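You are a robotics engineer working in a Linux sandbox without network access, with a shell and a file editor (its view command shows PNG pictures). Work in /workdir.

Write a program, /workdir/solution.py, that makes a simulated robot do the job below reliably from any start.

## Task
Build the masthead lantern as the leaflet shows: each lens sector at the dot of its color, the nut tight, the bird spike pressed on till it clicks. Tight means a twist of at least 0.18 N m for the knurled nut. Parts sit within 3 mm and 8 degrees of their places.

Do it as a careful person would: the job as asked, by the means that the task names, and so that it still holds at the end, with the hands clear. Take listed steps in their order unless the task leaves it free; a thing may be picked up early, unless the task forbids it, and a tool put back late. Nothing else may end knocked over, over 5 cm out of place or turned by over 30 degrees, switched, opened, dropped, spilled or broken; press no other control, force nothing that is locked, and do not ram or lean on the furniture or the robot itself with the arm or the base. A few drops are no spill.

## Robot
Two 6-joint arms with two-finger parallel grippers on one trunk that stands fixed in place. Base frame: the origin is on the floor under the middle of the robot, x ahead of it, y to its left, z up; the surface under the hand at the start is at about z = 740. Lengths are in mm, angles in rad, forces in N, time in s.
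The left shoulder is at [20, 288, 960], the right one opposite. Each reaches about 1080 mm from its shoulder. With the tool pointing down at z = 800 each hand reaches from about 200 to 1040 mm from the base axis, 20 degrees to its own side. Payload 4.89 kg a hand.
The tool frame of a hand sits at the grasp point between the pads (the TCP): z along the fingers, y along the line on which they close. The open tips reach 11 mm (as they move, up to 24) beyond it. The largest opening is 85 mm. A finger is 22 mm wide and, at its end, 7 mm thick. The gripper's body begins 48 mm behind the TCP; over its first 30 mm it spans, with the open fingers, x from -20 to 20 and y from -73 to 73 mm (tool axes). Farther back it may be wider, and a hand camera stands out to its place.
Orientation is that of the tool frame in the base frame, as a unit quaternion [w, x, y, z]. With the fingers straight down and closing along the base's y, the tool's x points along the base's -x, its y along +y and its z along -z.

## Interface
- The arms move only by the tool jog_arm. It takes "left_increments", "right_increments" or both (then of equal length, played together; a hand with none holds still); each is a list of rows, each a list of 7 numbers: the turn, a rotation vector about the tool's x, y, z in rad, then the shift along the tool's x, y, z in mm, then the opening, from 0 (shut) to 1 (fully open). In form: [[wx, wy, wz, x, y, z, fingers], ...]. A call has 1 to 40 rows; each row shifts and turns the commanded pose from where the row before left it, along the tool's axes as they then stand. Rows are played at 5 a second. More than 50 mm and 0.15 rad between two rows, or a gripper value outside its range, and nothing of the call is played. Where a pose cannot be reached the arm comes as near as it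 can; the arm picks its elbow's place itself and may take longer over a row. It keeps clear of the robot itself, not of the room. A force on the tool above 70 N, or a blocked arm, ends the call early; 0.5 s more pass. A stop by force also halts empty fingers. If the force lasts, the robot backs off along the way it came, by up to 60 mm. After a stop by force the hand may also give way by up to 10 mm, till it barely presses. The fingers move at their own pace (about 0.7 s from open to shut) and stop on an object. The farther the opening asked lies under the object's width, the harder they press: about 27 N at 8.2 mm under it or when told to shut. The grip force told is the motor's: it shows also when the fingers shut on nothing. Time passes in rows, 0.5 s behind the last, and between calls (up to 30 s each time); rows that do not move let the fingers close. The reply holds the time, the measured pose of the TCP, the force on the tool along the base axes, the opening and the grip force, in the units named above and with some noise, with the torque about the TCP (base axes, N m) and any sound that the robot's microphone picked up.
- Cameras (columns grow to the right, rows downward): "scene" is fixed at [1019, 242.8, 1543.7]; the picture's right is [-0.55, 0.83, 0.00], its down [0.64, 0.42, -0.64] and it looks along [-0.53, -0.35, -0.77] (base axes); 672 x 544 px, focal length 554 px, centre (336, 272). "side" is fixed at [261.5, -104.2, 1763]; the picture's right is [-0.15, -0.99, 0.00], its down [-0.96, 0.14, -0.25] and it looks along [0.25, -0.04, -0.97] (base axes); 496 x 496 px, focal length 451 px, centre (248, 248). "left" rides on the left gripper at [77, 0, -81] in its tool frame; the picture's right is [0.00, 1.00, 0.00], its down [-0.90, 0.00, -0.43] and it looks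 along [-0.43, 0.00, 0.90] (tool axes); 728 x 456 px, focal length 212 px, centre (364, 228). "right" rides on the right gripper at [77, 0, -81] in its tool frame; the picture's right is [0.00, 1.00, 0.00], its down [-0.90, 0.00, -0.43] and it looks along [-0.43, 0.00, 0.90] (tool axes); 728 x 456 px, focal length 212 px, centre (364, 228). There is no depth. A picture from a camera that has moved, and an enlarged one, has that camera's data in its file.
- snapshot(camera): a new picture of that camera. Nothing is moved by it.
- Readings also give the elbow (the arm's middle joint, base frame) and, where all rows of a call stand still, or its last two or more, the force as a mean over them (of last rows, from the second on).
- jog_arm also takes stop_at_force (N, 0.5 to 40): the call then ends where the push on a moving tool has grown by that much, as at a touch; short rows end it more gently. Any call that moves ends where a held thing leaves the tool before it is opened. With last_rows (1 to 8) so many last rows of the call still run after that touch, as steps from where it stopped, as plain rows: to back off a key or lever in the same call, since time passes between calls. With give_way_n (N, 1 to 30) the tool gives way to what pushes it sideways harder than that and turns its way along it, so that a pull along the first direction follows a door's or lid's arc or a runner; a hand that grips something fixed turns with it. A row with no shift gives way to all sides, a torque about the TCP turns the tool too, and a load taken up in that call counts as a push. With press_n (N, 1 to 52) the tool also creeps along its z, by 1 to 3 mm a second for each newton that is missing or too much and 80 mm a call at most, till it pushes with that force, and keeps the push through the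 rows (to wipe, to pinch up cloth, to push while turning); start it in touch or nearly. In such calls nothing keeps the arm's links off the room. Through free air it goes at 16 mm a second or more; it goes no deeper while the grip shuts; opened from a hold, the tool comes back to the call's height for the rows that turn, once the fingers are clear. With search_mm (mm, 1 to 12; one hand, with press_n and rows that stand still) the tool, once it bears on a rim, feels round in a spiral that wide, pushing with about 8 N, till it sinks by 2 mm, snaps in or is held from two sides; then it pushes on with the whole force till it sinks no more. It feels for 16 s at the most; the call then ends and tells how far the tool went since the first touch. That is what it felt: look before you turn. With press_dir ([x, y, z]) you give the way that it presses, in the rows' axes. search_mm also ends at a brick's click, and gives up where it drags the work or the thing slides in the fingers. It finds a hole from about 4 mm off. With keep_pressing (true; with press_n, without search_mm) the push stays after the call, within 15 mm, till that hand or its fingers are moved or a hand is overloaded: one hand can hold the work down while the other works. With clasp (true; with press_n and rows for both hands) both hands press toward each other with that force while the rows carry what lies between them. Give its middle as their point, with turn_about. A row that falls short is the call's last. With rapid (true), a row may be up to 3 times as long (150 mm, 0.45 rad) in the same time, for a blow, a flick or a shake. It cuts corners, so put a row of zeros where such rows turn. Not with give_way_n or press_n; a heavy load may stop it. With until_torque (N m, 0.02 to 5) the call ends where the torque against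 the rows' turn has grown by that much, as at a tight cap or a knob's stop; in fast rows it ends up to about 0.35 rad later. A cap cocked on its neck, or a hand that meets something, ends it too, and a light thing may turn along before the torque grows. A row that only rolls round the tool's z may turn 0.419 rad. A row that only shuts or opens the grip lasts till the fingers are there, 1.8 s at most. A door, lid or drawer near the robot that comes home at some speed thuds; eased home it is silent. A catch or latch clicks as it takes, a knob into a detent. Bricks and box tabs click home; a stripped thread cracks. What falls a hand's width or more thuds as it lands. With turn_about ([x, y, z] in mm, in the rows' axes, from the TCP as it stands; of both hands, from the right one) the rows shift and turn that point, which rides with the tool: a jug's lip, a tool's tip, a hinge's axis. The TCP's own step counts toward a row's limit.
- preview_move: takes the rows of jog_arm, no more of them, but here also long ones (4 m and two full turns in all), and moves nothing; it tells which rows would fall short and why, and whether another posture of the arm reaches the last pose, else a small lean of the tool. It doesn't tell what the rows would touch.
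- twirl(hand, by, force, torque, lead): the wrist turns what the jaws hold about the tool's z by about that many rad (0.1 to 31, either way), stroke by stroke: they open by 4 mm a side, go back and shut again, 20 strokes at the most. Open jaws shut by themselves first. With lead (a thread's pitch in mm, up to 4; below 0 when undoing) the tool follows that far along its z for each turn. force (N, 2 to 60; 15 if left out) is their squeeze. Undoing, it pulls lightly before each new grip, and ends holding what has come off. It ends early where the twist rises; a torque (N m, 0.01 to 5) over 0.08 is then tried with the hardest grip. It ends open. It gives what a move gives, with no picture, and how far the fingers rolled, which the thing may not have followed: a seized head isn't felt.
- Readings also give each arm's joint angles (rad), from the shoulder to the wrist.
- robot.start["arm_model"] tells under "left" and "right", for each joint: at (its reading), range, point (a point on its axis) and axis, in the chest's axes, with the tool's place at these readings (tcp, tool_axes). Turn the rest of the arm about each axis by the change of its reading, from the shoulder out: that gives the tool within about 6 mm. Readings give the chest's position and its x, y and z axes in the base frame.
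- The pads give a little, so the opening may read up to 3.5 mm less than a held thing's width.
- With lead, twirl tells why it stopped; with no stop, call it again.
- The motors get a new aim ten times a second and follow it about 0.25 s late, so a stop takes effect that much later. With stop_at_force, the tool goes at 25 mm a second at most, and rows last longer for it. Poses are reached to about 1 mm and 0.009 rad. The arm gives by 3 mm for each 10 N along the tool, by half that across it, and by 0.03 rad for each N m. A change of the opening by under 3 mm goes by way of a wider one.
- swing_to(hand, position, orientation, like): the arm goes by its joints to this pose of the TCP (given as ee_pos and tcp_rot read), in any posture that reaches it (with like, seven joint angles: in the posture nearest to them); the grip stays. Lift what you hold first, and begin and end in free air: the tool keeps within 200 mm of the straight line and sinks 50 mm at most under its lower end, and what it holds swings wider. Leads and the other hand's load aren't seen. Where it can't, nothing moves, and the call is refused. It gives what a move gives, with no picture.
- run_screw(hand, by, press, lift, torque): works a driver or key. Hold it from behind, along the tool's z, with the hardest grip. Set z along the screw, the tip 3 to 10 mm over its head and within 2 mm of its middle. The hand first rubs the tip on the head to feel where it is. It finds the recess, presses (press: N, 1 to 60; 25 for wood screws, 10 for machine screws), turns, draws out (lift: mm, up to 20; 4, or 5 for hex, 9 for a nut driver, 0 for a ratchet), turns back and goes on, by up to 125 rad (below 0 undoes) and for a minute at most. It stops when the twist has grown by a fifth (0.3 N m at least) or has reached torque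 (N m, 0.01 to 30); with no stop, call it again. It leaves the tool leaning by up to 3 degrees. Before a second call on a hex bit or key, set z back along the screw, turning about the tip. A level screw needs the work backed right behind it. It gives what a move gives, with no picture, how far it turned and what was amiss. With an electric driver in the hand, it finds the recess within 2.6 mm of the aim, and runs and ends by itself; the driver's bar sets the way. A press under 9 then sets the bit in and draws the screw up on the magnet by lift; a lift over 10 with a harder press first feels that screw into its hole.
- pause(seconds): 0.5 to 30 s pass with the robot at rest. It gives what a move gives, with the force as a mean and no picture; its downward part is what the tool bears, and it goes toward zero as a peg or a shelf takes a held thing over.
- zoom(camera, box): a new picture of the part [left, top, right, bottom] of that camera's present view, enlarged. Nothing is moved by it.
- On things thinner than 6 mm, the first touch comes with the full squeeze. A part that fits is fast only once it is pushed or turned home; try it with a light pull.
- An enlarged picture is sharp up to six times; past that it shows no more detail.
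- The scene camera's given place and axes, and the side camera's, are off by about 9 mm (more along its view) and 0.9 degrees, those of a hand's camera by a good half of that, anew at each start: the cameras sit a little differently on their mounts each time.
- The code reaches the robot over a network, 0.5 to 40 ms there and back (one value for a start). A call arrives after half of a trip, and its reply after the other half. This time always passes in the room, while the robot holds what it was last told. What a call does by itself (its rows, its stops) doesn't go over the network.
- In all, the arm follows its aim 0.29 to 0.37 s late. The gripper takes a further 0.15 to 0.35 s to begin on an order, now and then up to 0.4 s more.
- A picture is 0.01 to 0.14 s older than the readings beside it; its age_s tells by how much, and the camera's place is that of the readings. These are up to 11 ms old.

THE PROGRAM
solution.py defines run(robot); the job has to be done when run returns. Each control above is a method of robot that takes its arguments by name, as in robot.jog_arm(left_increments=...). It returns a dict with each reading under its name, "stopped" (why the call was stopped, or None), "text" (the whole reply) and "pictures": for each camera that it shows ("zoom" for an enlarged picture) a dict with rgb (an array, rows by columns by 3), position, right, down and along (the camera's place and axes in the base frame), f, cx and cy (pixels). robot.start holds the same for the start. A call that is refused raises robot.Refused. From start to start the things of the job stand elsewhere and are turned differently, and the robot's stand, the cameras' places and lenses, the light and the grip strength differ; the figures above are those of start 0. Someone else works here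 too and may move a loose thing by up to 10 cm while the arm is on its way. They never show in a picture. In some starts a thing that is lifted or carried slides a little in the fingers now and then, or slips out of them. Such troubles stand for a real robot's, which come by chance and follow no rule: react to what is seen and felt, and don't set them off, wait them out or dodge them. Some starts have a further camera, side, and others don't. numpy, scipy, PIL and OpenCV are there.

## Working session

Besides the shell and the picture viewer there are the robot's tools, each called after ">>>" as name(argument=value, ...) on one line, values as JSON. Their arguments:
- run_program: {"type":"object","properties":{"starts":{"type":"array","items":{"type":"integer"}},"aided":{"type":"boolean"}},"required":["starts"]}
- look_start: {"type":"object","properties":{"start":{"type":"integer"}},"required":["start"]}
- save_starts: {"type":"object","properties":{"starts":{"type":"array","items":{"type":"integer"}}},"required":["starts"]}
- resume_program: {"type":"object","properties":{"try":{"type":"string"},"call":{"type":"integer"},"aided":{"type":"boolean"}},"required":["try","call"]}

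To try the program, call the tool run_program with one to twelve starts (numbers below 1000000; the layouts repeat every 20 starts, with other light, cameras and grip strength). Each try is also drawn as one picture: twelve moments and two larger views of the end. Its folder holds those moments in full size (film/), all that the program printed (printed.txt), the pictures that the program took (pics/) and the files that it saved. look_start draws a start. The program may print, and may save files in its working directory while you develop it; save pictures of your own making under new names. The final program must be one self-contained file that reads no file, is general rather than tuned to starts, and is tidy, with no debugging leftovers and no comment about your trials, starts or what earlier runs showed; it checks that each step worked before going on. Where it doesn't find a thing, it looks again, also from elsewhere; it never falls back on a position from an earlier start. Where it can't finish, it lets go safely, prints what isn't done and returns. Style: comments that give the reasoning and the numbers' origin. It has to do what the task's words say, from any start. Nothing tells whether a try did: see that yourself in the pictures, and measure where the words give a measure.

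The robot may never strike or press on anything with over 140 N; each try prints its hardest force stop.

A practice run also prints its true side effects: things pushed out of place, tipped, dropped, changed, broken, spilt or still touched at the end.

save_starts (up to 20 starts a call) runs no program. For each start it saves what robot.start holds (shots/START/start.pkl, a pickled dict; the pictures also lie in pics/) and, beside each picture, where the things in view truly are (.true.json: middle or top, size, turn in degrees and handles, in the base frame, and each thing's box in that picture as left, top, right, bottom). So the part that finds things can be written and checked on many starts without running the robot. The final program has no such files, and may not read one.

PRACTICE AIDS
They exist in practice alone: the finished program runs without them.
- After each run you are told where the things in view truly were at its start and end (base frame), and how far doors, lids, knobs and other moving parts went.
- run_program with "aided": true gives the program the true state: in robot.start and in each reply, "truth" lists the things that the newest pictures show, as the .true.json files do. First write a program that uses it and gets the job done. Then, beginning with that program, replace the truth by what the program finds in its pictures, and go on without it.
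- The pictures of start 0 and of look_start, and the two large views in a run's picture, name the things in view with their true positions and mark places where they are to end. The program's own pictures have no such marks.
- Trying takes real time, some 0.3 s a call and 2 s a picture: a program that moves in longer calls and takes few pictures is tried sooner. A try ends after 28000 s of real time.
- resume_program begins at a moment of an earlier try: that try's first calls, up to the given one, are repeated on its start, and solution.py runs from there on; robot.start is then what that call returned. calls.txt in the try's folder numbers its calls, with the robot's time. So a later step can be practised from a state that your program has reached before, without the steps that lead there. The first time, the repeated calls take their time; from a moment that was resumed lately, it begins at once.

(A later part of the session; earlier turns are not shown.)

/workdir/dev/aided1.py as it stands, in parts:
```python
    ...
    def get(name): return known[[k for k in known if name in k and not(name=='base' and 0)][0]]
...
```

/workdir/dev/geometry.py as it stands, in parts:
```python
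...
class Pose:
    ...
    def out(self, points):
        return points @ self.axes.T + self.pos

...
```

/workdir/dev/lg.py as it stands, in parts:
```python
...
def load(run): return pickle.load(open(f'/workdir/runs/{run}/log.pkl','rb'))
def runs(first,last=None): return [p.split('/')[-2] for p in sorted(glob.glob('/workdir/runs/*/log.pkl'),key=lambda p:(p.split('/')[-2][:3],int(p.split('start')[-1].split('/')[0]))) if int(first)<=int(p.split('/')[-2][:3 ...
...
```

```bash
cd /workdir/dev; python lg.py 024_start33 262 436 '' 'red' | cut -c1-250
```

```text
262.3 red:take/settle r [492.5,51.1,811.2] F[-0.2,0.6,-0.2] w58.0 [492.0,52.0,762.0] y-143.0 t0
263.7 red:take/settle r [491.6,51.6,810.1] F[-0.6,-0.2,0.3] w58.0 [492.0,52.0,762.0] y-143.0 t0
265.2 red:take/settle r [491.4,51.5,810.3] F[-0.4,-0.7,-0.5] w58.0 [492.0,52.0,762.0] y-143.0 t0
266.6 red:take/settle r [491.5,51.5,809.8] F[0.2,-0.1,-0.2] w58.0 [492.0,52.0,762.0] y-143.0 t0
267.8 red:take/touch r [490.7,51.8,801.2] F[0.7,0.2,0.2] w58.0 [492.0,52.0,762.0] y-143.0 t0
268.8 red:pick/take r [490.8,52.0,802.3] F[0.4,-0.2,0.4] w58.0 [492.0,52.0,762.0] y-143.0 t0
270.7 red:take/grip r [490.8,52.0,802.6] F[0.6,0.7,-0.1] w41.4 [491.0,52.0,762.0] y-143.0 t0
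275.8 red:hover_o/travel r [663.5,-81.6,951.9] F[-0.6,0.1,0.1] w41.4 [663.0,-81.0,911.0] y-29.0 t0
275.8 red:hover_o/track_b i044.jpg [663.0,-81.0,911.0] y-29.0 t0
275.8 red:hover_o #track_base True [645.9 -71.3 740. ] y-85.8 zz1.00
275.8 red:hover_o/measure i045.jpg [663.0,-81.0,911.0] y-29.0 t0
275.8 red:hover_o #measure_hold [-3.55 0.18 65.64] off -0.43 [645.9 -71.7 889.3] y-29.8 zz1.00
277.9 red:lower_i r [665.2,-82.6,873.7] F[0.2,0.8,0.0] w0.0 row 5 : the held thing left the tool [842.0,-284.0,756.0] y51.0 t106
277.9 red: The red sector slipped from the fingers.
279.9 red:let_go/grip r [665.2,-82.7,873.8] F[-0.9,-0.2,-0.8] w57.8 [871.0,-291.0,746.0] y71.0 t90
281.3 red:let_go r [670.0,-85.1,897.7] F[-1.0,0.6,-0.2] w57.8 [871.0,-291.0,746.0] y71.0 t90
283.0 red:inspect/travel r [645.8,-70.9,945.3] F[-1.1,1.1,1.3] w85.3 [871.0,-291.0,746.0] y71.0 t90
283.0 red:inspect/track_b i046.jpg [871.0,-291.0,746.0] y71.0 t90
283.0 red:check_s/inspect #track_base True [645.9 -71.2 740. ] y-85.9 zz1.00
283.0 red:check_s red sector off 15.7
291.0 red:tuck/travel r [700.9,-102.3,836.6] F[-0.4,-0.4,-0.8] w0.0 [871.0,-291.0,746.0] y71.0 t90
292.8 red:tuck/touch r [700.4,-102.8,816.8] F[0.2,0.7,0.7] w0.0 [871.0,-291.0,746.0] y71.0 t90
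296.2 red:tuck/touch r [679.3,-90.2,816.5] F[0.7,-0.1,-0.7] w0.0 [871.0,-291.0,746.0] y71.0 t90
297.6 red:check_s/tuck r [700.5,-102.5,815.6] F[-0.1,0.7,-0.2] w0.0 [871.0,-291.0,746.0] y71.0 t90
300.2 red:inspect/travel r [646.3,-71.9,944.1] F[-0.1,-0.3,0.0] w84.8 [871.0,-291.0,746.0] y71.0 t90
300.2 red:inspect/track_b i047.jpg [871.0,-291.0,746.0] y71.0 t90
300.2 red:check_s/inspect #track_base True [645.7 -71.2 740. ] y-85.8 zz1.00
300.2 red:check_s red sector off inf
305.3 red:inspect/travel r [645.3,-71.5,945.4] F[0.6,-0.8,0.9] w84.8 [871.0,-291.0,746.0] y71.0 t90
305.3 red:inspect/track_b i048.jpg [871.0,-291.0,746.0] y71.0 t90
305.3 red:check_s/inspect #track_base True [645.8 -71.4 740. ] y-85.9 zz1.00
305.3 red:check_s red sector off inf
311.4 red:inspect/travel r [646.3,-71.2,944.3] F[-0.1,0.2,-0.2] w84.8 [871.0,-291.0,746.0] y71.0 t90
311.4 red:inspect/track_b i049.jpg [871.0,-291.0,746.0] y71.0 t90
311.4 red:check_s/inspect #track_base True [645.5 -71.3 740. ] y-85.9 zz1.00
311.4 red:check_s red sector off inf
316.0 red:inspect/travel r [646.1,-71.1,945.1] F[-0.2,-0.5,-0.2] w84.8 [871.0,-291.0,746.0] y71.0 t90
316.0 red:inspect/track_b i050.jpg [871.0,-291.0,746.0] y71.0 t90
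316.0 red:check_s/inspect #track_base True [645.9 -71.2 740. ] y-85.8 zz1.00
316.0 red:check_s red sector off inf
319.1 red:look_fr/travel r [685.5,-82.5,1028.8] F[-0.4,-0.4,-0.1] w84.8 [871.0,-291.0,746.0] y71.0 t90
319.1 red:wide_vi/look_fr i051.jpg [871.0,-291.0,746.0] y71.0 t90
319.1 red:search #detect red 0.34 [ 843.4 -276.3 725.7] y162.3 zz0.00
323.1 red:look_fr/travel r [575.8,-82.0,1029.6] F[0.1,-0.5,-0.1] w84.8 [871.0,-291.0,746.0] y71.0 t90
323.1 red:wide_vi/look_fr i052.jpg [871.0,-291.0,746.0] y71.0 t90
326.0 red:look_fr/travel r [685.9,47.1,1030.3] F[0.7,0.0,0.7] w84.8 [871.0,-291.0,746.0] y71.0 t90
326.0 red:wide_vi/look_fr i053.jpg [871.0,-291.0,746.0] y71.0 t90
331.1 red:look_fr/travel r [795.9,-82.4,1029.1] F[-0.7,-0.5,0.7] w84.8 [871.0,-291.0,746.0] y71.0 t90
331.1 red:wide_vi/look_fr i054.jpg [871.0,-291.0,746.0] y71.0 t90
331.1 red:search #detect red 0.82 [ 890.9 -301.7 766. ] y71.3 zz0.00; 0.60 [ 891.1 -296.9 765.5] y62.6 zz-0.00
331.1 red:plan/can_vis every row is in reach [871.0,-291.0,746.0] y71.0 t90
331.1 red: #plan right [ 862. -289. 764.] [161. -45.] False
340.5 red:pick/travel r [870.5,-292.3,835.4] F[0.2,0.0,0.6] w57.2 [871.0,-291.0,746.0] y71.0 t90
340.5 red:pick i055.jpg [871.0,-291.0,746.0] y71.0 t90
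340.5 red:pick #detect red 0.77 [ 890.6 -301.7 765.9] y71.0 zz0.00; 0.50 [ 890.2 -302.6 766. ] y69.6 zz-0.00
345.2 red:pick/travel r [861.0,-288.4,824.3] F[0.4,-0.1,0.6] w57.2 [871.0,-291.0,746.0] y71.0 t90
346.5 red:take/settle r [861.9,-289.1,780.6] F[0.0,-0.7,-0.2] w57.2 [871.0,-291.0,746.0] y71.0 t90
348.1 red:take/touch r [861.6,-287.8,764.8] F[-0.2,0.3,0.2] w57.2 [871.0,-291.0,746.0] y71.0 t90
349.9 red:take/grip r [861.9,-288.1,764.9] F[0.0,-0.5,-0.1] w40.2 [872.0,-291.0,747.0] y71.0 t90
354.3 red:put_dow/travel r [673.5,-113.7,924.6] F[0.1,-0.6,-0.2] w0.0 heard: thud | row 16 : the held thing left the tool [710.0,-24.0,746.0] y129.0 t90
354.3 red: The red sector slipped from the fingers.
356.1 red:let_go/grip r [673.9,-113.6,925.9] F[-0.8,0.0,-0.2] w57.1 [708.0,-22.0,746.0] y-51.0 t90
357.5 red:let_go r [673.1,-112.9,950.2] F[0.2,-0.3,0.1] w57.1 [708.0,-22.0,746.0] y-51.0 t90
361.4 red:look_fr/travel r [693.3,-113.9,1030.6] F[0.1,0.1,0.4] w57.1 [708.0,-22.0,746.0] y-51.0 t90
361.4 red:wide_vi/look_fr i056.jpg [708.0,-22.0,746.0] y-51.0 t90
361.4 red:search #detect red 0.72 [689.6 -33.5 765.7] y-50.8 zz0.00; 0.72 [689. -32.9 766. ] y-51.8 zz0.00
361.4 red:plan/can_vis every row is in reach [708.0,-22.0,746.0] y-51.0 t90
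361.4 red: #plan right [703. -26. 766.] [39. 30.] False
368.6 red:pick/travel r [708.4,-23.5,837.1] F[0.4,-0.5,0.1] w57.1 [708.0,-22.0,746.0] y-51.0 t90
368.6 red:pick i057.jpg [708.0,-22.0,746.0] y-51.0 t90
368.6 red:pick #detect red 0.74 [689.2 -33.5 765.7] y-50.8 zz0.00; 0.73 [689. -33.5 765.9] y-51.6 zz0.00
373.1 red:pick/travel r [702.5,-27.8,826.8] F[-0.2,-0.2,-0.1] w57.1 [708.0,-22.0,746.0] y-51.0 t90
374.3 red:take/settle r [701.7,-27.3,796.8] F[-5.1,-6.9,34.4] w57.1 [708.0,-22.0,746.0] y-51.0 t90
375.3 red:take/touch r [702.2,-26.8,796.5] F[1.2,0.6,3.5] w57.1 row 2 : [708.0,-22.0,746.0] y-51.0 t90
376.5 red:let_go/grip r [702.4,-26.7,796.9] F[0.6,0.3,4.6] w57.1 [708.0,-22.0,746.0] y-51.0 t90
377.9 red:take/let_go r [693.5,-34.2,818.1] F[-0.2,1.2,-0.4] w57.1 [708.0,-22.0,746.0] y-51.0 t90
377.9 red:plan/can_vis every row is in reach [708.0,-22.0,746.0] y-51.0 t90
377.9 red: #plan right [703. -26. 766.] [38. 30.] False
382.9 red:pick/travel r [709.8,-21.9,835.2] F[-0.5,0.2,-0.2] w57.1 [708.0,-22.0,746.0] y-51.0 t90
382.9 red:pick i058.jpg [708.0,-22.0,746.0] y-51.0 t90
382.9 red:pick #detect red 0.74 [688.8 -33.6 765.9] y-51.6 zz0.00; 0.73 [689. -33.7 765.6] y-50.8 zz0.00
387.1 red:pick/travel r [702.5,-26.4,825.7] F[-0.1,0.4,-0.1] w57.1 [708.0,-22.0,746.0] y-51.0 t90
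388.3 red:take/settle r [701.2,-27.4,796.5] F[-5.5,-5.7,34.6] w57.1 [708.0,-22.0,746.0] y-51.0 t90
389.4 red:take/touch r [701.5,-27.4,796.0] F[0.2,0.8,3.1] w57.1 row 3 : [708.0,-22.0,746.0] y-51.0 t90
390.6 red:let_go/grip r [701.8,-26.9,796.4] F[1.1,0.7,3.3] w57.1 [708.0,-22.0,746.0] y-51.0 t90
392.0 red:take/let_go r [692.2,-34.5,817.4] F[-0.2,-0.2,0.2] w57.1 [708.0,-22.0,746.0] y-51.0 t90
392.0 red:plan/can_vis every row is in reach [708.0,-22.0,746.0] y-51.0 t90
392.0 red: #plan right [702. -26. 766.] [38. 30.] False
397.1 red:pick/travel r [708.6,-22.5,835.7] F[0.2,-0.1,0.2] w57.1 [708.0,-22.0,746.0] y-51.0 t90
397.1 red:pick i059.jpg [708.0,-22.0,746.0] y-51.0 t90
397.1 red:pick #detect red 0.76 [689.1 -33.6 765.7] y-50.8 zz0.00; 0.75 [688.9 -33.5 765.9] y-51.6 zz0.00
401.4 red:pick/travel r [703.0,-26.7,825.8] F[0.5,-0.1,-0.4] w57.1 [708.0,-22.0,746.0] y-51.0 t90
402.5 red:take/settle r [703.2,-26.3,799.1] F[-1.1,1.3,1.9] w57.1 stops so far: 1,the hardest at 70 N | row 3 : passed its limit at 70 N (the readings are from after the stop) [708.0,-22.0,746.0] y-51.0 t90
403.5 red:take/touch r [703.2,-26.5,799.0] F[0.0,-0.3,0.3] w57.1 stops so far: 1,the hardest at 70 N | row 2 : [708.0,-22.0,746.0] y-51.0 t90
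404.8 red:let_go/grip r [703.2,-26.6,799.1] F[0.3,0.1,1.2] w57.1 stops so far: 1,the hardest at 70 N [708.0,-22.0,746.0] y-51.0 t90
406.2 red:take/let_go r [693.9,-34.4,820.6] F[-0.7,-0.1,-0.5] w57.1 stops so far: 1,the hardest at 70 N [708.0,-22.0,746.0] y-51.0 t90
406.2 red:plan/can_vis every row is in reach [708.0,-22.0,746.0] y-51.0 t90
406.2 red: #plan right [703. -26. 766.] [38. 30.] False
411.1 red:pick/travel r [707.5,-21.8,835.6] F[0.1,0.8,0.5] w57.1 stops so far: 1,the hardest at 70 N [708.0,-22.0,746.0] y-51.0 t90
411.1 red:pick i060.jpg [708.0,-22.0,746.0] y-51.0 t90
411.1 red:pick #detect red 0.76 [689.2 -33.7 765.7] y-50.8 zz0.00; 0.75 [689.1 -33.6 765.9] y-51.6 zz0.00
415.7 red:pick/travel r [702.5,-25.9,825.4] F[0.2,0.5,0.2] w57.1 stops so far: 1,the hardest at 70 N [708.0,-22.0,746.0] y-51.0 t90
416.9 red:take/settle r [701.2,-27.7,796.3] F[-6.7,-6.0,33.1] w57.1 stops so far: 1,the hardest at 70 N [708.0,-22.0,746.0] y-51.0 t90
417.9 red:take/touch r [701.8,-27.8,795.9] F[0.2,0.0,3.6] w57.1 stops so far: 1,the hardest at 70 N | row 2 : [708.0,-22.0,746.0] y-51.0 t90
419.1 red:let_go/grip r [702.0,-27.5,796.3] F[-0.2,1.6,4.1] w57.1 stops so far: 1,the hardest at 70 N [708.0,-22.0,746.0] y-51.0 t90
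420.5 red:take/let_go r [692.7,-35.0,818.0] F[0.1,-0.8,-0.4] w57.1 stops so far: 1,the hardest at 70 N [708.0,-22.0,746.0] y-51.0 t90
420.5 red:plan/can_vis every row is in reach [708.0,-22.0,746.0] y-51.0 t90
420.5 red: #plan right [703. -26. 766.] [38. 30.] False
426.2 red:pick/travel r [709.9,-22.3,836.6] F[-0.1,-0.4,0.1] w57.1 stops so far: 1,the hardest at 70 N [708.0,-22.0,746.0] y-51.0 t90
426.2 red:pick i061.jpg [708.0,-22.0,746.0] y-51.0 t90
426.2 red:pick #detect red 0.75 [689.2 -33.7 765.7] y-50.8 zz0.00; 0.75 [689.1 -33.6 765.9] y-51.6 zz0.00
430.5 red:pick/travel r [702.2,-26.0,826.3] F[-0.4,0.0,0.1] w57.1 stops so far: 1,the hardest at 70 N [708.0,-22.0,746.0] y-51.0 t90
431.6 red:take/settle r [704.0,-26.0,799.2] F[0.6,-0.6,0.4] w57.1 stops so far: 2,the hardest at 70 N | row 3 : passed its limit at 70 N (the readings are from after the stop) [708.0,-22.0,746.0] y-51.0 t90
432.6 red:take/touch r [704.1,-26.2,799.1] F[1.2,0.6,-0.5] w57.1 stops so far: 2,the hardest at 70 N | row 3 : [708.0,-22.0,746.0] y-51.0 t90
433.8 red:let_go/grip r [703.4,-25.6,799.4] F[0.4,0.3,0.6] w57.1 stops so far: 2,the hardest at 70 N [708.0,-22.0,746.0] y-51.0 t90
435.2 red:take/let_go r [694.4,-33.6,821.1] F[-0.9,-0.8,0.5] w57.1 stops so far: 2,the hardest at 70 N [708.0,-22.0,746.0] y-51.0 t90
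435.2 red:plan/can_vis every row is in reach [708.0,-22.0,746.0] y-51.0 t90
435.2 red: #plan right [703. -26. 766.] [38. 30.] False
```

```bash
cd /workdir/dev; python lg.py 024_start26 150 260 '^N' | cut -c1-220;  python lg.py 024_start26 462 500 '' 'hood' | cut -c1-220
```

```text
173.8 driver:pick #detect driver 0.96 [414.6 13.8 739.9] y0.0 zz1.00
187.6 driver: #plan right [415. 14. 773.] [37. 0.] True
192.9 driver:pick/search #detect driver 0.71 [474.2 82.5 739.9] y0.0 zz1.00; 0.57 [474.1 82.6 761.9] y180.0 zz-1.00
192.9 driver: #plan right [474. 82. 773.] [24. 0.] True
197.4 driver:pick #detect driver 0.94 [474.1 82.3 739.9] y0.0 zz1.00
209.9 driver:hover_o #track_base True [284.9 186.5 739.9] y125.2 zz1.00
209.9 driver:hover_o #measure_hold [ 0.12 -0.05 33.39] off -0.46 [285.4 186.4 888.7] y33.8 zz1.00
219.9 driver: #thread_on_rod True 56.3
225.0 driver:check_s/inspect #track_base True [285. 186.4 739.9] y125.3 zz1.00
225.0 driver:check_s driver module off 1.3
225.0 core: #plan right [499. 294. 774.] [49. 0.] True
230.5 core:pick #detect core 0.78 [498.9 294.1 739.9] y0.0 zz1.00
243.3 core:hover_o #track_base True [285.2 186.2 739.9] y125.1 zz1.00
243.3 core:hover_o #measure_hold [-0.29 -0.02 34.06] off -0.35 [284.1 185.4 888.1] y8.4 zz1.00
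253.4 core: #thread_on_rod True 56.2
258.5 core:check_s/inspect #track_base True [284.7 186.5 739.9] y125.3 zz1.00
258.5 core:check_s lower lamp core off 0.3
258.5 red: #plan right [479. 212. 802.] [-156. 15.] True
462.8 hood:take/settle r [575.3,185.6,773.6] F[-0.3,0.3,0.1] w74.1 [575.0,185.0,747.0] y155.0 t0
464.2 hood:take/settle r [575.1,185.7,772.7] F[0.2,0.0,-0.2] w74.1 [575.0,185.0,747.0] y155.0 t0
465.7 hood:take/settle r [575.5,184.7,773.6] F[0.8,0.2,-0.5] w74.1 [575.0,185.0,747.0] y155.0 t0
467.1 hood:take/settle r [575.4,184.6,772.5] F[-0.1,-0.4,0.0] w74.1 [575.0,185.0,747.0] y155.0 t0
468.6 hood:take/touch r [576.2,185.5,763.6] F[-0.1,-1.6,0.4] w74.1 [575.0,185.0,747.0] y155.0 t0
469.6 hood:pick/take r [575.5,184.8,762.5] F[0.4,0.3,0.3] w74.1 [575.0,185.0,747.0] y155.0 t0
471.4 hood:take/grip r [575.5,184.9,762.7] F[-0.5,0.2,2.1] w57.5 [575.0,185.0,747.0] y155.0 t1
475.3 hood:hover_o/travel r [283.7,184.6,908.5] F[0.1,0.4,-0.6] w57.5 [284.0,185.0,888.0] y173.0 t0
475.3 hood:hover_o/track_b i070.jpg [284.0,185.0,888.0] y173.0 t0
475.3 hood:hover_o #track_base True [284.8 186.1 739.9] y125.1 zz1.00
475.3 hood:hover_o/measure i071.jpg [284.0,185.0,888.0] y173.0 t0
475.3 hood:hover_o #measure_hold [ 0.59 0. 22.82] off -0.15 [283.5 184.1 885.7] y18.0 zz1.00
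477.7 hood:thread_/settle r [284.7,186.8,901.1] F[-0.2,-0.5,-0.3] w57.5 [285.0,187.0,881.0] y173.0 t0
480.2 hood:thread_/touch r [284.9,187.5,864.3] F[-0.2,-2.6,0.8] w57.5 row 10 : [285.0,187.0,844.0] y173.0 t0
481.5 hood:thread_/touch r [284.9,187.4,864.3] F[0.3,-0.1,1.1] w57.5 row 3 : [285.0,187.0,844.0] y173.0 t0
482.7 hood:thread_/touch r [284.9,187.5,864.2] F[-0.1,-3.9,11.3] w57.5 [285.0,188.0,844.0] y173.0 t0
482.7 hood: #thread_on_rod False 101.5
484.6 hood: r [284.6,187.2,904.4] F[-0.4,-0.5,-0.6] w57.5 [285.0,187.0,884.0] y173.0 t0
486.0 hood:hover_o/travel r [285.4,186.6,911.2] F[-0.2,1.0,-1.2] w57.5 [285.0,187.0,891.0] y173.0 t0
486.0 hood:hover_o/track_b i072.jpg [285.0,187.0,891.0] y173.0 t0
486.0 hood:hover_o #track_base True [284.8 186.5 739.9] y125.1 zz1.00
486.0 hood:hover_o/measure i073.jpg [285.0,187.0,891.0] y173.0 t0
486.0 hood:hover_o #measure_hold [ 0.59 0. 22.82] off -0.15 [285.2 186.1 888.4] y18.0 zz1.00
488.3 hood:thread_/settle r [284.9,187.3,901.5] F[-0.4,-0.2,-0.2] w57.5 [285.0,187.0,881.0] y173.0 t0
489.7 hood:thread_/settle r [285.3,186.7,901.4] F[0.3,-0.1,-0.4] w57.5 [285.0,187.0,881.0] y173.0 t0
491.1 hood:thread_/settle r [285.3,186.8,901.1] F[-0.3,-0.5,-0.6] w57.5 [285.0,187.0,881.0] y173.0 t0
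493.7 hood:thread_/touch r [285.5,186.9,864.2] F[-0.6,-1.2,0.0] w57.5 row 10 : [285.0,187.0,844.0] y173.0 t0
494.9 hood:thread_/touch r [285.5,187.1,864.2] F[0.5,-0.4,0.8] w57.5 row 3 : [285.0,187.0,844.0] y173.0 t0
496.3 hood:thread_/touch r [285.5,187.2,864.1] F[-0.6,-1.2,1.5] w57.5 row 3 : [285.0,187.0,844.0] y173.0 t0
496.3 hood: #thread_on_rod False 101.4
498.2 hood: r [285.8,187.3,910.7] F[-0.1,0.3,-0.7] w57.5 [286.0,187.0,890.0] y173.0 t0
499.6 hood:hover_o/travel r [285.8,187.3,910.5] F[0.8,0.2,-0.6] w57.5 [286.0,187.0,890.0] y173.0 t0
499.6 hood:hover_o/track_b i074.jpg [286.0,187.0,890.0] y173.0 t0
499.6 hood:hover_o #track_base True [284.8 186.7 739.9] y125.1 zz1.00
499.6 hood:hover_o/measure i075.jpg [286.0,187.0,890.0] y173.0 t0
499.6 hood:hover_o #measure_hold [ 0.59 0. 22.82] off -0.15 [285.6 186.8 887.7] y18.0 zz1.00
```

```bash
cd /workdir/dev; cat slides.py; ls /workdir/runs | tr '\n' ' '; cat /workdir/runs/024_start33/printed.txt; ls /workdir/runs/024_start33 | grep -v '^i[0-9]'
```

```text
from d2 import *
import sys
def scan(run):
    out=[];held={}
    for e in load(run):
        if 'truth' not in e or 'left_width' not in e: continue
        for s in('left','right'):
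            w,x,y,z=e[s+'_tcp_rot'];T=Pose(e[s+'_ee_pos'],Rotation.from_quat([x,y,z,w]).as_matrix())
            gripping=e[s+'_finger_force']>8 and e['call']!='twirl'
            if not gripping: held.pop(s,None);continue
            if s not in held:
                c=[t for t in e['truth'] if norm(T.into(np.array(t['centre']))-[0,0,25])<26 and kindof(t['name']) not in(None,'base')]
                if c and e[s+'_width']>8: t=c[0];held[s]=[t['name'],T.into(np.array(t['centre'])),e['t'],t['tilt'],wrap(deg(t['yaw'])-T.yaw),e[s+'_finger_force']]
                continue
            h=held[s];c=[t for t in e['truth'] if t['name']==h[0]]
            if not c: continue
            t=min(c,key=lambda t:norm(np.array(t['centre'])-T.pos));r=T.into(np.array(t['centre']));d=r-h[1];dy=np.degrees(wrap(deg(t['yaw'])-T.yaw-h[4]))
            if h[3]<10 and (norm(d)>2.2 or abs(t['tilt']-h[3])>3 or abs(dy)>5):
                out.append(f"{kindof(h[0])}+{e['t']-h[2]:.0f}s"+(f" LOST t{t['tilt']:.0f}" if e[s+'_width']<8 else f" {d.round(0)} t{t['tilt']:.0f} y{dy:.0f}")+f" F{h[5]:.0f}")
                h[1],h[3],h[4]=r,t['tilt'],wrap(deg(t['yaw'])-T.yaw)
                if e[s+'_width']<8: held.pop(s)
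    return out
for run in runs(*sys.argv[1:]):
    o=scan(run)
    if o: print(run,'; '.join(o)[:330])
002_start9 003_start9 004_start0 005_start0 006_start0 007_start0 008_start0 009_start0 010_start0 011_start0 012_start0 013_start0 014_start20 014_start40 015_start0 016_start1 016_start2 017_start1 018_start0 018_start10 018_start11 018_start12 018_start13 018_start3 018_start4 018_start5 018_start6 018_start7 018_start8 018_start9 019_start9 020_start21 020_start24 021_start21 021_start24 021_start30 021_start32 022_start21 022_start32 022_start35 022_start39 023_start39 024_start26 024_start30 024_start32 024_start33 024_start35 024_start38 EXC Trouble('the red sector could not be put in place')
t 627 cpu 187 pics 74
calls.txt
film
film.png
log.pkl
pics
printed.txt
solution.py
```

```bash
cd /workdir/dev; cat > slips.py <<'E'
from lg import *
import sys
for r in runs(*sys.argv[1:]):
    try: L=load(r)
    except Exception: continue
    n=0;tg=0;out=[];prev={'left':85,'right':85}
    for i,e in enumerate(L):
        if e.get('call')!='jog_arm': continue
        for s in prev:
            w=e[s+'_width'];f=e.get(s+'_finger_force',0)
            if f>12 and w>8 and prev[s]>w+4: n+=1;tg=e['t']
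            if w<3 and prev[s]>8 and 'held thing left' in (e.get('stopped') or ''):
                k=e.get('tag','').split(':')[0]
                later=[x for x in L[i:i+12] if 'truth' in x]
                tr=[(x['centre'],x['tilt']) for x in (later[-1]['truth'] if later else []) if k and k in x['name']]
                out.append(f"grip{n} {k} +{e['t']-tg:.1f}s {e.get('tag','').split('/')[-1]} at {np.round(e[s+'_ee_pos'])} -> {tr}")
            prev[s]=w
    print(r,n,'|'.join(out))
E
python slips.py 1 24 | cut -c1-260
```

```text
016_start1 11 
016_start2 10 
018_start0 10 grip10 carry nut +2.2s carry nut at [ 530. -123.  914.] -> []
018_start3 11 
018_start4 10 
018_start5 10 
018_start6 10 
018_start7 11 
018_start8 9 
018_start9 11 grip6 carry deck +2.4s carry deck at [565. 154. 910.] -> []
018_start10 10 
018_start11 10 
018_start12 10 
018_start13 10 
020_start21 0 
020_start24 3 
021_start21 9 
021_start24 9 
021_start30 4 grip4 green +7.9s green:lower_into_groove at [634. 282. 926.] -> [([629.0, 224.0, 746.0], 90)]
021_start32 8 
022_start21 9 
022_start32 11 grip3 green +46.7s grip at [378. -77. 802.] -> [([370.0, -48.0, 746.0], 90)]
022_start35 7 grip4 green +4.1s travel at [557.  22. 949.] -> [([512.0, 62.0, 746.0], 90)]|grip5 green +1.4s travel at [507.  68. 817.] -> [([505.0, 52.0, 746.0], 90)]|grip6 green +2.4s travel at [494.  56. 910.] -> [([588.0, 169.0, 746.0], 90)]|grip7 green +1
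022_start39 21 
024_start26 9 
024_start30 15 grip3 red +4.5s travel at [640. 315. 949.] -> [([770.0, 496.0, 746.0], 90)]
024_start32 13 
024_start33 4 grip3 red +7.2s red:lower_into_groove at [665. -83. 874.] -> [([871.0, -291.0, 746.0], 90)]|grip4 red +4.4s travel at [ 674. -114.  925.] -> [([708.0, -22.0, 746.0], 90)]
024_start35 13 grip5 white +3.7s travel at [519.   2. 949.] -> [([348.0, -50.0, 748.0], 90)]
024_start38 12 grip6 deck +3.1s travel at [474. 229. 912.] -> [([401.0, 315.0, 749.0], 0)]
```

```bash
cd /workdir/dev; cat > t_slip.py <<'E'
from lg import *
for r,name in (('018_start0','nut'),('018_start9','deck'),('024_start38','deck'),('024_start32','red'),('024_start35','white'),('024_start30','red'),('021_start30','green')):
    L=[e for e in load(r) if e.get('call')=='jog_arm']
    i=next(i for i,e in enumerate(L) if 'held thing left' in (e.get('stopped') or ''))
    print(r,name)
    for e in L[i-2:i+3]:
        s='left' if any('left' in k for k in e['args']) else 'right'
        print('  ',e['t'],e[s+'_ee_pos'],e[s+'_width'],e[s+'_finger_force'],list(e['args'].values())[0],(e['stopped'] or '')[:20],[(x['centre'],x['yaw'],x['tilt']) for x in e.get('truth',[]) if name in x['name']])
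E
python t_slip.py | cut -c1-200; python slides.py 16 24
```

```text
018_start0 nut
   358.5 [598.4, -131.5, 766.5] 44.1 0.1 2  [([598.0, -131.0, 746.0], -155.0, 0)]
   360.3 [598.4, -131.5, 766.4] 25.7 26.6 3  [([598.0, -131.0, 746.0], -155.0, 0)]
   362.5 [529.5, -122.8, 914.4] 0.0 21.1 8 stopped in row 8 (ri [([642.0, -150.0, 745.0], -80.0, 180)]
   365.4 [505.2, -116.3, 876.0] 41.4 0.0 9 stopped in row 9 (ri [([642.0, -150.0, 745.0], -80.0, 180)]
   366.4 [503.8, -112.0, 843.5] 88.0 0.3 4 stopped in row 3 (ri [([642.0, -150.0, 745.0], -80.0, 180)]
018_start9 deck
   257.6 [582.1, 254.5, 763.5] 76.1 0.1 2  [([582.0, 255.0, 749.0], -121.0, 0)]
   259.5 [582.1, 254.5, 763.6] 57.8 30.6 3  [([582.0, 255.0, 750.0], -121.0, 0)]
   261.9 [564.9, 154.1, 909.9] 0.0 25.2 12 stopped in row 9 (le [([580.0, 254.0, 749.0], -133.0, 0)]
   263.8 [581.7, 255.8, 925.3] 85.1 0.2 5  [([580.0, 254.0, 749.0], -133.0, 0)]
   266.4 [580.7, 256.7, 823.9] 76.4 0.1 5  [([580.0, 254.0, 749.0], -133.0, 0)]
024_start38 deck
   389.9 [349.1, 398.4, 763.5] 73.9 0.0 4  [([348.0, 398.0, 749.0], -147.0, 0)]
   391.5 [348.7, 397.3, 763.6] 57.9 29.0 3  [([349.0, 397.0, 750.0], -147.0, 1)]
   394.6 [473.9, 229.3, 911.5] 0.0 19.2 15 stopped in row 12 (r [([401.0, 315.0, 749.0], -154.0, 0)]
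   396.8 [474.4, 228.6, 910.5] 74.6 0.1 3  [([401.0, 315.0, 749.0], -154.0, 0)]
   398.2 [474.4, 228.7, 935.3] 74.6 0.0 4  [([401.0, 315.0, 749.0], -154.0, 0)]
024_start32 red
   277.7 [387.5, 45.6, 802.5] 57.1 0.0 3  [([389.0, 46.0, 762.0], -160.0, 0)]
   280.1 [387.5, 45.6, 802.9] 41.4 34.6 3  [([389.0, 46.0, 762.0], -160.0, 0)]
   281.8 [388.2, 46.6, 831.0] 10.5 1.7 40 stopped in row 3 (ri [([372.0, 37.0, 746.0], -59.0, 90)]
   284.1 [387.0, 46.0, 829.7] 57.5 0.0 3  [([373.0, 36.0, 746.0], 121.0, 90)]
   285.6 [381.2, 43.1, 853.0] 57.5 0.0 4  [([373.0, 36.0, 746.0], 121.0, 90)]
024_start35 white
   338.6 [299.0, -175.8, 801.2] 63.0 0.0 3  [([298.0, -175.0, 762.0], 120.0, 0)]
   340.2 [299.1, -175.8, 801.4] 46.6 33.0 3  [([299.0, -175.0, 762.0], 121.0, 0)]
   343.9 [518.8, 2.4, 948.9] 0.0 19.1 17 stopped in row 15 (r [([348.0, -48.0, 749.0], -68.0, 90)]
   346.0 [518.5, 1.6, 947.9] 62.6 0.0 3  [([348.0, -50.0, 748.0], 110.0, 90)]
   347.5 [512.5, 4.9, 970.8] 62.6 0.1 4  [([348.0, -50.0, 748.0], 110.0, 90)]
024_start30 red
   276.6 [357.1, 75.1, 801.2] 57.1 0.1 3  [([357.0, 77.0, 762.0], -20.0, 0)]
   278.5 [357.1, 75.1, 801.4] 41.2 38.9 3  [([356.0, 75.0, 762.0], -19.0, 0)]
   283.0 [640.4, 314.9, 948.9] 0.1 11.5 18 stopped in row 18 (l [([770.0, 496.0, 746.0], -64.0, 90)]
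   284.9 [640.4, 314.9, 948.9] 57.0 0.1 3  [([770.0, 496.0, 746.0], -64.0, 90)]
   286.3 [646.0, 319.3, 972.5] 57.0 0.0 4  [([770.0, 496.0, 746.0], -64.0, 90)]
021_start30 green
   302.1 [385.6, -108.5, 802.5] 41.1 38.3 3  [([386.0, -109.0, 762.0], 126.0, 0)]
   308.4 [632.7, 283.5, 950.0] 41.1 39.0 26  [([632.0, 285.0, 910.0], -71.0, 0)]
   310.0 [634.3, 282.4, 925.9] 0.1 19.0 5 stopped in row 3 (le [([628.0, 226.0, 750.0], -20.0, 96)]
   312.6 [634.0, 283.0, 884.6] 0.1 31.3 10  [([629.0, 224.0, 746.0], -4.0, 90)]
   314.7 [634.0, 283.0, 884.6] 57.7 0.1 3  [([629.0, 224.0, 746.0], -4.0, 90)]
016_start1 white+3s [0. 1. 1.] t1 y10 F39; core+4s [ 0. -0.  0.] t0 y6 F38
018_start0 red+7s [-0.  1.  1.] t1 y-11 F27; green+5s [ 0. -1.  0.] t1 y12 F27; nut+2s LOST t180 F27
018_start3 core+5s [-0.  0. -1.] t0 y-14 F44
018_start5 core+9s [ 0. -0.  0.] t4 y2 F23
018_start7 nut+6s [-0. -2. -8.] t0 y-0 F27; nut+7s [-0. -0. -6.] t0 y-0 F27
018_start9 deck+2s LOST t0 F31
018_start12 nut+3s [-2. -0.  1.] t0 y0 F24; nut+6s [-0. -0. -8.] t0 y-0 F24; nut+7s [ 0. -0. -5.] t0 y0 F24
021_start30 green+8s LOST t96 F38
022_start35 driver+3s [ 1. -0.  0.] t0 y8 F33; green+4s LOST t90 F34
022_start39 hood+6s [-1. -0. -1.] t0 y-108 F36; hood+6s [ 1.  1. -1.] t0 y-108 F36; hood+6s [ 1.  0. -1.] t0 y-108 F36; hood+6s [-1. -1. -1.] t0 y-108 F36; hood+6s [ 1.  0. -1.] t0 y-108 F36; hood+6s [-0. -1. -1.] t0 y-108 F36; core+5s [ 1.  1. -1.] t0 y-150 F36; hood+9s [ 1. -0. -4.] t0 y57 F36; hood+1s [ 0. -0. -4.] t0 y0 F36
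024_start26 hood+4s [-1. -0.  5.] t0 y0 F24
024_start30 red+4s LOST t90 F39
024_start33 red+7s LOST t106 F38
024_start35 white+4s LOST t90 F33
024_start38 deck+3s LOST t0 F29; anchor+4s [-0. -0.  1.] t0 y6 F29; spike+4s [-1.  0. -3.] t0 y-1 F29
```

```bash
cd /workdir/dev; grep -n -i -E "sector|red|lean|tip" aided1.py | cut -c1-220 | head -50; python lg.py 018_start0 60 130 '' red | cut -c1-170 | head -50
```

```text
7:SECT=dict(red=(56.25,6,41,15.2),green=(-56.25,6,41,15.2),white=(180,8,47,10.9))
69:            for yaw,lean,h in((0,0,180),(100,-25,180),(100,20,190),(-100,20,190),(-100,-25,180),(0,0,300)):
70:                ax=tool_axes(az+deg(yaw),deg(lean));p=b-ax[:,2]*h
90:                    ax=tool_axes(a+dy,deg(l));ax2=tool_axes(a2+dy,deg(l));p=g-ax[:,2]*fingertip(w);p2=b+heading(a2)*(rc+.1)+UP*54-ax2[:,2]*fingertip(w)
95:                w,H,tz=DISC[name.rstrip('12')];below=tz+fingertip(w);p=c+UP*below
103:            A.settle(p+UP*(H+3-(below-fingertip(w))),ax)
104:            if not A.move(A.aim_pos-UP*(H+3-(below-fingertip(w))),stop_at_force=8): print('bump',name,A.force)
152:    pn=np.array([*b[:2],z+3.5+fingertip(26)])
156:        ax=tool_axes(az+deg(turn),deg(45));p=b-heading(az+deg(turn))*20+UP*6-ax@[11,0,fingertip(66)]Traceback (most recent call last):
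  File "/workdir/dev/lg.py", line 12, in <module>
    tag=e['tag'].split(':');s=f"{t:.1f} {tag[0]}:{'/'.join(x[:7] for x in tag[1].split('/')[-2:] if x)} "+(e['pic']['file'] if 'pic' in e else '')
                                                                          ~~~^^^
IndexError: list index out of range
```

```bash
cd /workdir/dev; sed -n 84,135p aided1.py | cut -c1-240; cat > t_g.py <<'E'
from lg import *
for r in runs(16,24):
    L=[e for e in load(r) if e.get('call')=='jog_arm'];prev={'left':85,'right':85};o=[]
    for e in L:
        for s in prev:
            w=e[s+'_width'];f=e.get(s+'_finger_force',0)
            if f>12 and 39<w<48 and prev[s]>w+4 and e[s+'_ee_pos'][2]<815: o.append(f"{e[s+'_ee_pos'][2]}/{w}")
            prev[s]=w
    print(r,' '.join(o))
E
python t_g.py | cut -c1-120
```

```text
            A.travel(c+UP*185,tool_axes(0),TZ+185);look(A,c+UP*15,2,'find '+name)
            t2=get(name)
            if t2['centre']!=t['centre']: print('MOVED1',R.t,t['centre'],t['yaw'],sh(name));continue
            if name in SECT:
                dot,half,w,rc=SECT[name];a=deg(t['yaw']);a2=bow+deg(dot);g=c+heading(a)*(half-25.6+rc)+UP*38;opts=[]
                for k,(dy,l) in enumerate(((np.pi,15),(0,-15))):
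                    ax=tool_axes(a+dy,deg(l));ax2=tool_axes(a2+dy,deg(l));p=g-ax[:,2]*fingertip(w);p2=b+heading(a2)*(rc+.1)+UP*54-ax2[:,2]*fingertip(w)
                    opts.append((min(room(p,ax,w+16,name),20)-2*k-100*(not(A.reaches(p,ax) and A.reaches(p2,ax2) and A.reaches(p2+UP*130,ax2))),p,ax,p2,ax2))
                sc,p,ax,p2,ax2=max(opts,key=lambda o:o[0]);H=44;below=p[2]-TZ
                if sc<10: print('tight',name,[round(o[0]) for o in opts])
            else:
                w,H,tz=DISC[name.rstrip('12')];below=tz+fingertip(w);p=c+UP*below
                sc,yaw=max((min(room(p,tool_axes(y),w+18,name),15)-abs(y)*2,y) for y in deg(np.arange(-90,91,15)))
                if sc<8: print('tight',name,sc)
                ax=ax2=tool_axes(yaw);p2=b+UP*(seat+below)
            A.opening=w+18
            A.travel(p+UP*60,ax,TZ+185);look(A,c+UP*H/2,4,'near '+name)
            t2=get(name)
            if t2['centre']!=t['centre']: print('MOVED2',R.t,t['centre'],t['yaw'],sh(name));continue
            A.settle(p+UP*(H+3-(below-fingertip(w))),ax)
            if not A.move(A.aim_pos-UP*(H+3-(below-fingertip(w))),stop_at_force=8): print('bump',name,A.force)
            A.grip(0);w0=A.width;held[0]=key
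            mid=lambda:A.pos-UP*(below-H/2)
            look(A,mid(),3.5,'gripped '+name);t0=get(name);rel0=A.axes.T@(t0['centre']-A.pos)
            if A.width<w-5: print('MISSED',sh(name));A.grip(w+18);A.move(A.aim_pos+UP*100);continue
            R.tag='carry '+name
            ok=A.travel(np.array([*p2[:2],TZ+146+below]),ax2,TZ+146+below)
            if not ok: print('carry stop',name,R.t,A.pos,R.log[-1]['msg'][:150])
            if lost(A,w,name): continue
            look(A,mid(),3.5,'held '+name);t1=get(name);rel=A.axes.T@(t1['centre']-A.pos)
            d=rel-rel0
            if np.linalg.norm(d)>1.4 or t1['tilt']>1: print('SLID',name,R.t,d,t1['tilt'],w0,A.width)
            else: d*=0
            look(A,b+UP*6,3.5,'base '+name);b2,bow2=base()
            if np.linalg.norm(b2-b)>0 or abs(wrap(bow2-bow))>.001: print('base moved',b2-b,np.degrees(wrap(bow2-bow)))
            p2=p2+b2-b-A.axes@d
            R.tag='place '+name
            if name in SECT:
                A.move(p2+UP*52+heading(a2)*3,ax2)
                if A.move(p2+UP*12+heading(a2)*3,stop_at_force=5):
                    A.settle(p2+UP*10,ax2);look(A,mid(),3.5,'over '+name);A.move(A.aim_pos-UP*10,stop_at_force=4)
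                R.note('err',(A.pos-p2)@heading(a2),(A.pos-p2)@heading(a2+np.pi/2))
                pass;R.note('bottom',A.pos[2]-p2[2]+16)
                if lost(A,w,name): continue
                A.grip(A.width+8);A.move(A.aim_pos-ax2[:,2]*25)
            else:
                A.settle(p2+UP*(138-seat),ax2)
                for f in (5,8):
                    ok=A.move(np.array([*A.aim_pos[:2],max(TZ+90,p2[2]-(3 if name=='spike' else 1))]),stop_at_force=f)
                    R.note('bottom',A.pos[2]-p2[2]+seat,A.force)
                    if ok or A.pos[2]-p2[2]<(8 if name=='nut' else 1.5):break
                if lost(A,w,name): continue
016_start1 799.1/41.4 799.8/41.6 799.7/46.8
016_start2 799.5/41.3 799.7/41.4 798.8/46.9
018_start0 799.5/41.3 799.9/41.3 799.3/46.6
018_start3 800.4/41.3 799.5/41.2 799.6/46.9
018_start4 798.5/41.4 799.2/46.7
018_start5 799.8/41.0 799.5/41.3 799.9/46.9
018_start6 799.9/41.4 800.1/41.3 799.5/47.0
018_start7 798.8/41.1 799.1/41.2 799.4/46.9
018_start8 799.6/41.4 800.1/41.3 799.0/46.4
018_start9 796.3/41.1 800.2/41.2 799.6/46.5
018_start10 799.6/41.4 799.5/41.2 799.7/46.7
018_start11 799.8/41.5 800.5/41.2 798.7/46.8
018_start12 801.5/41.3 800.2/41.0 798.6/46.7
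018_start13 798.7/41.0 799.7/41.3 799.6/46.8
020_start21 
020_start24 800.3/41.0
021_start21 802.3/41.3 802.3/41.3 800.9/46.7
021_start24 802.3/41.1 802.2/41.3 801.7/46.9
021_start30 801.8/41.0 802.5/41.1
021_start32 802.4/41.3 802.4/41.4 801.4/46.6
022_start21 802.4/41.1 802.6/41.1 801.8/46.5
022_start32 802.3/41.3 764.4/40.7 802.3/40.9 802.1/46.9 764.2/45.7 801.9/46.5
022_start35 802.1/41.4 802.6/41.4 761.7/41.1
022_start39 801.9/41.1 802.6/41.1 801.2/46.8 801.4/46.6
024_start26 802.3/41.1 801.8/41.0 801.0/46.8
024_start30 801.4/41.2 764.4/44.0 763.8/40.5 801.3/41.4 801.5/41.2 801.0/46.8 801.0/46.9
024_start32 802.9/41.4 764.4/40.6 801.9/41.3 802.6/41.3 801.0/46.7
024_start33 802.6/41.4 764.9/40.2
024_start35 801.8/41.2 802.3/41.4 801.4/46.6 763.7/46.1 801.8/46.9
024_start38 802.4/41.0 801.7/41.2 800.9/46.5
```

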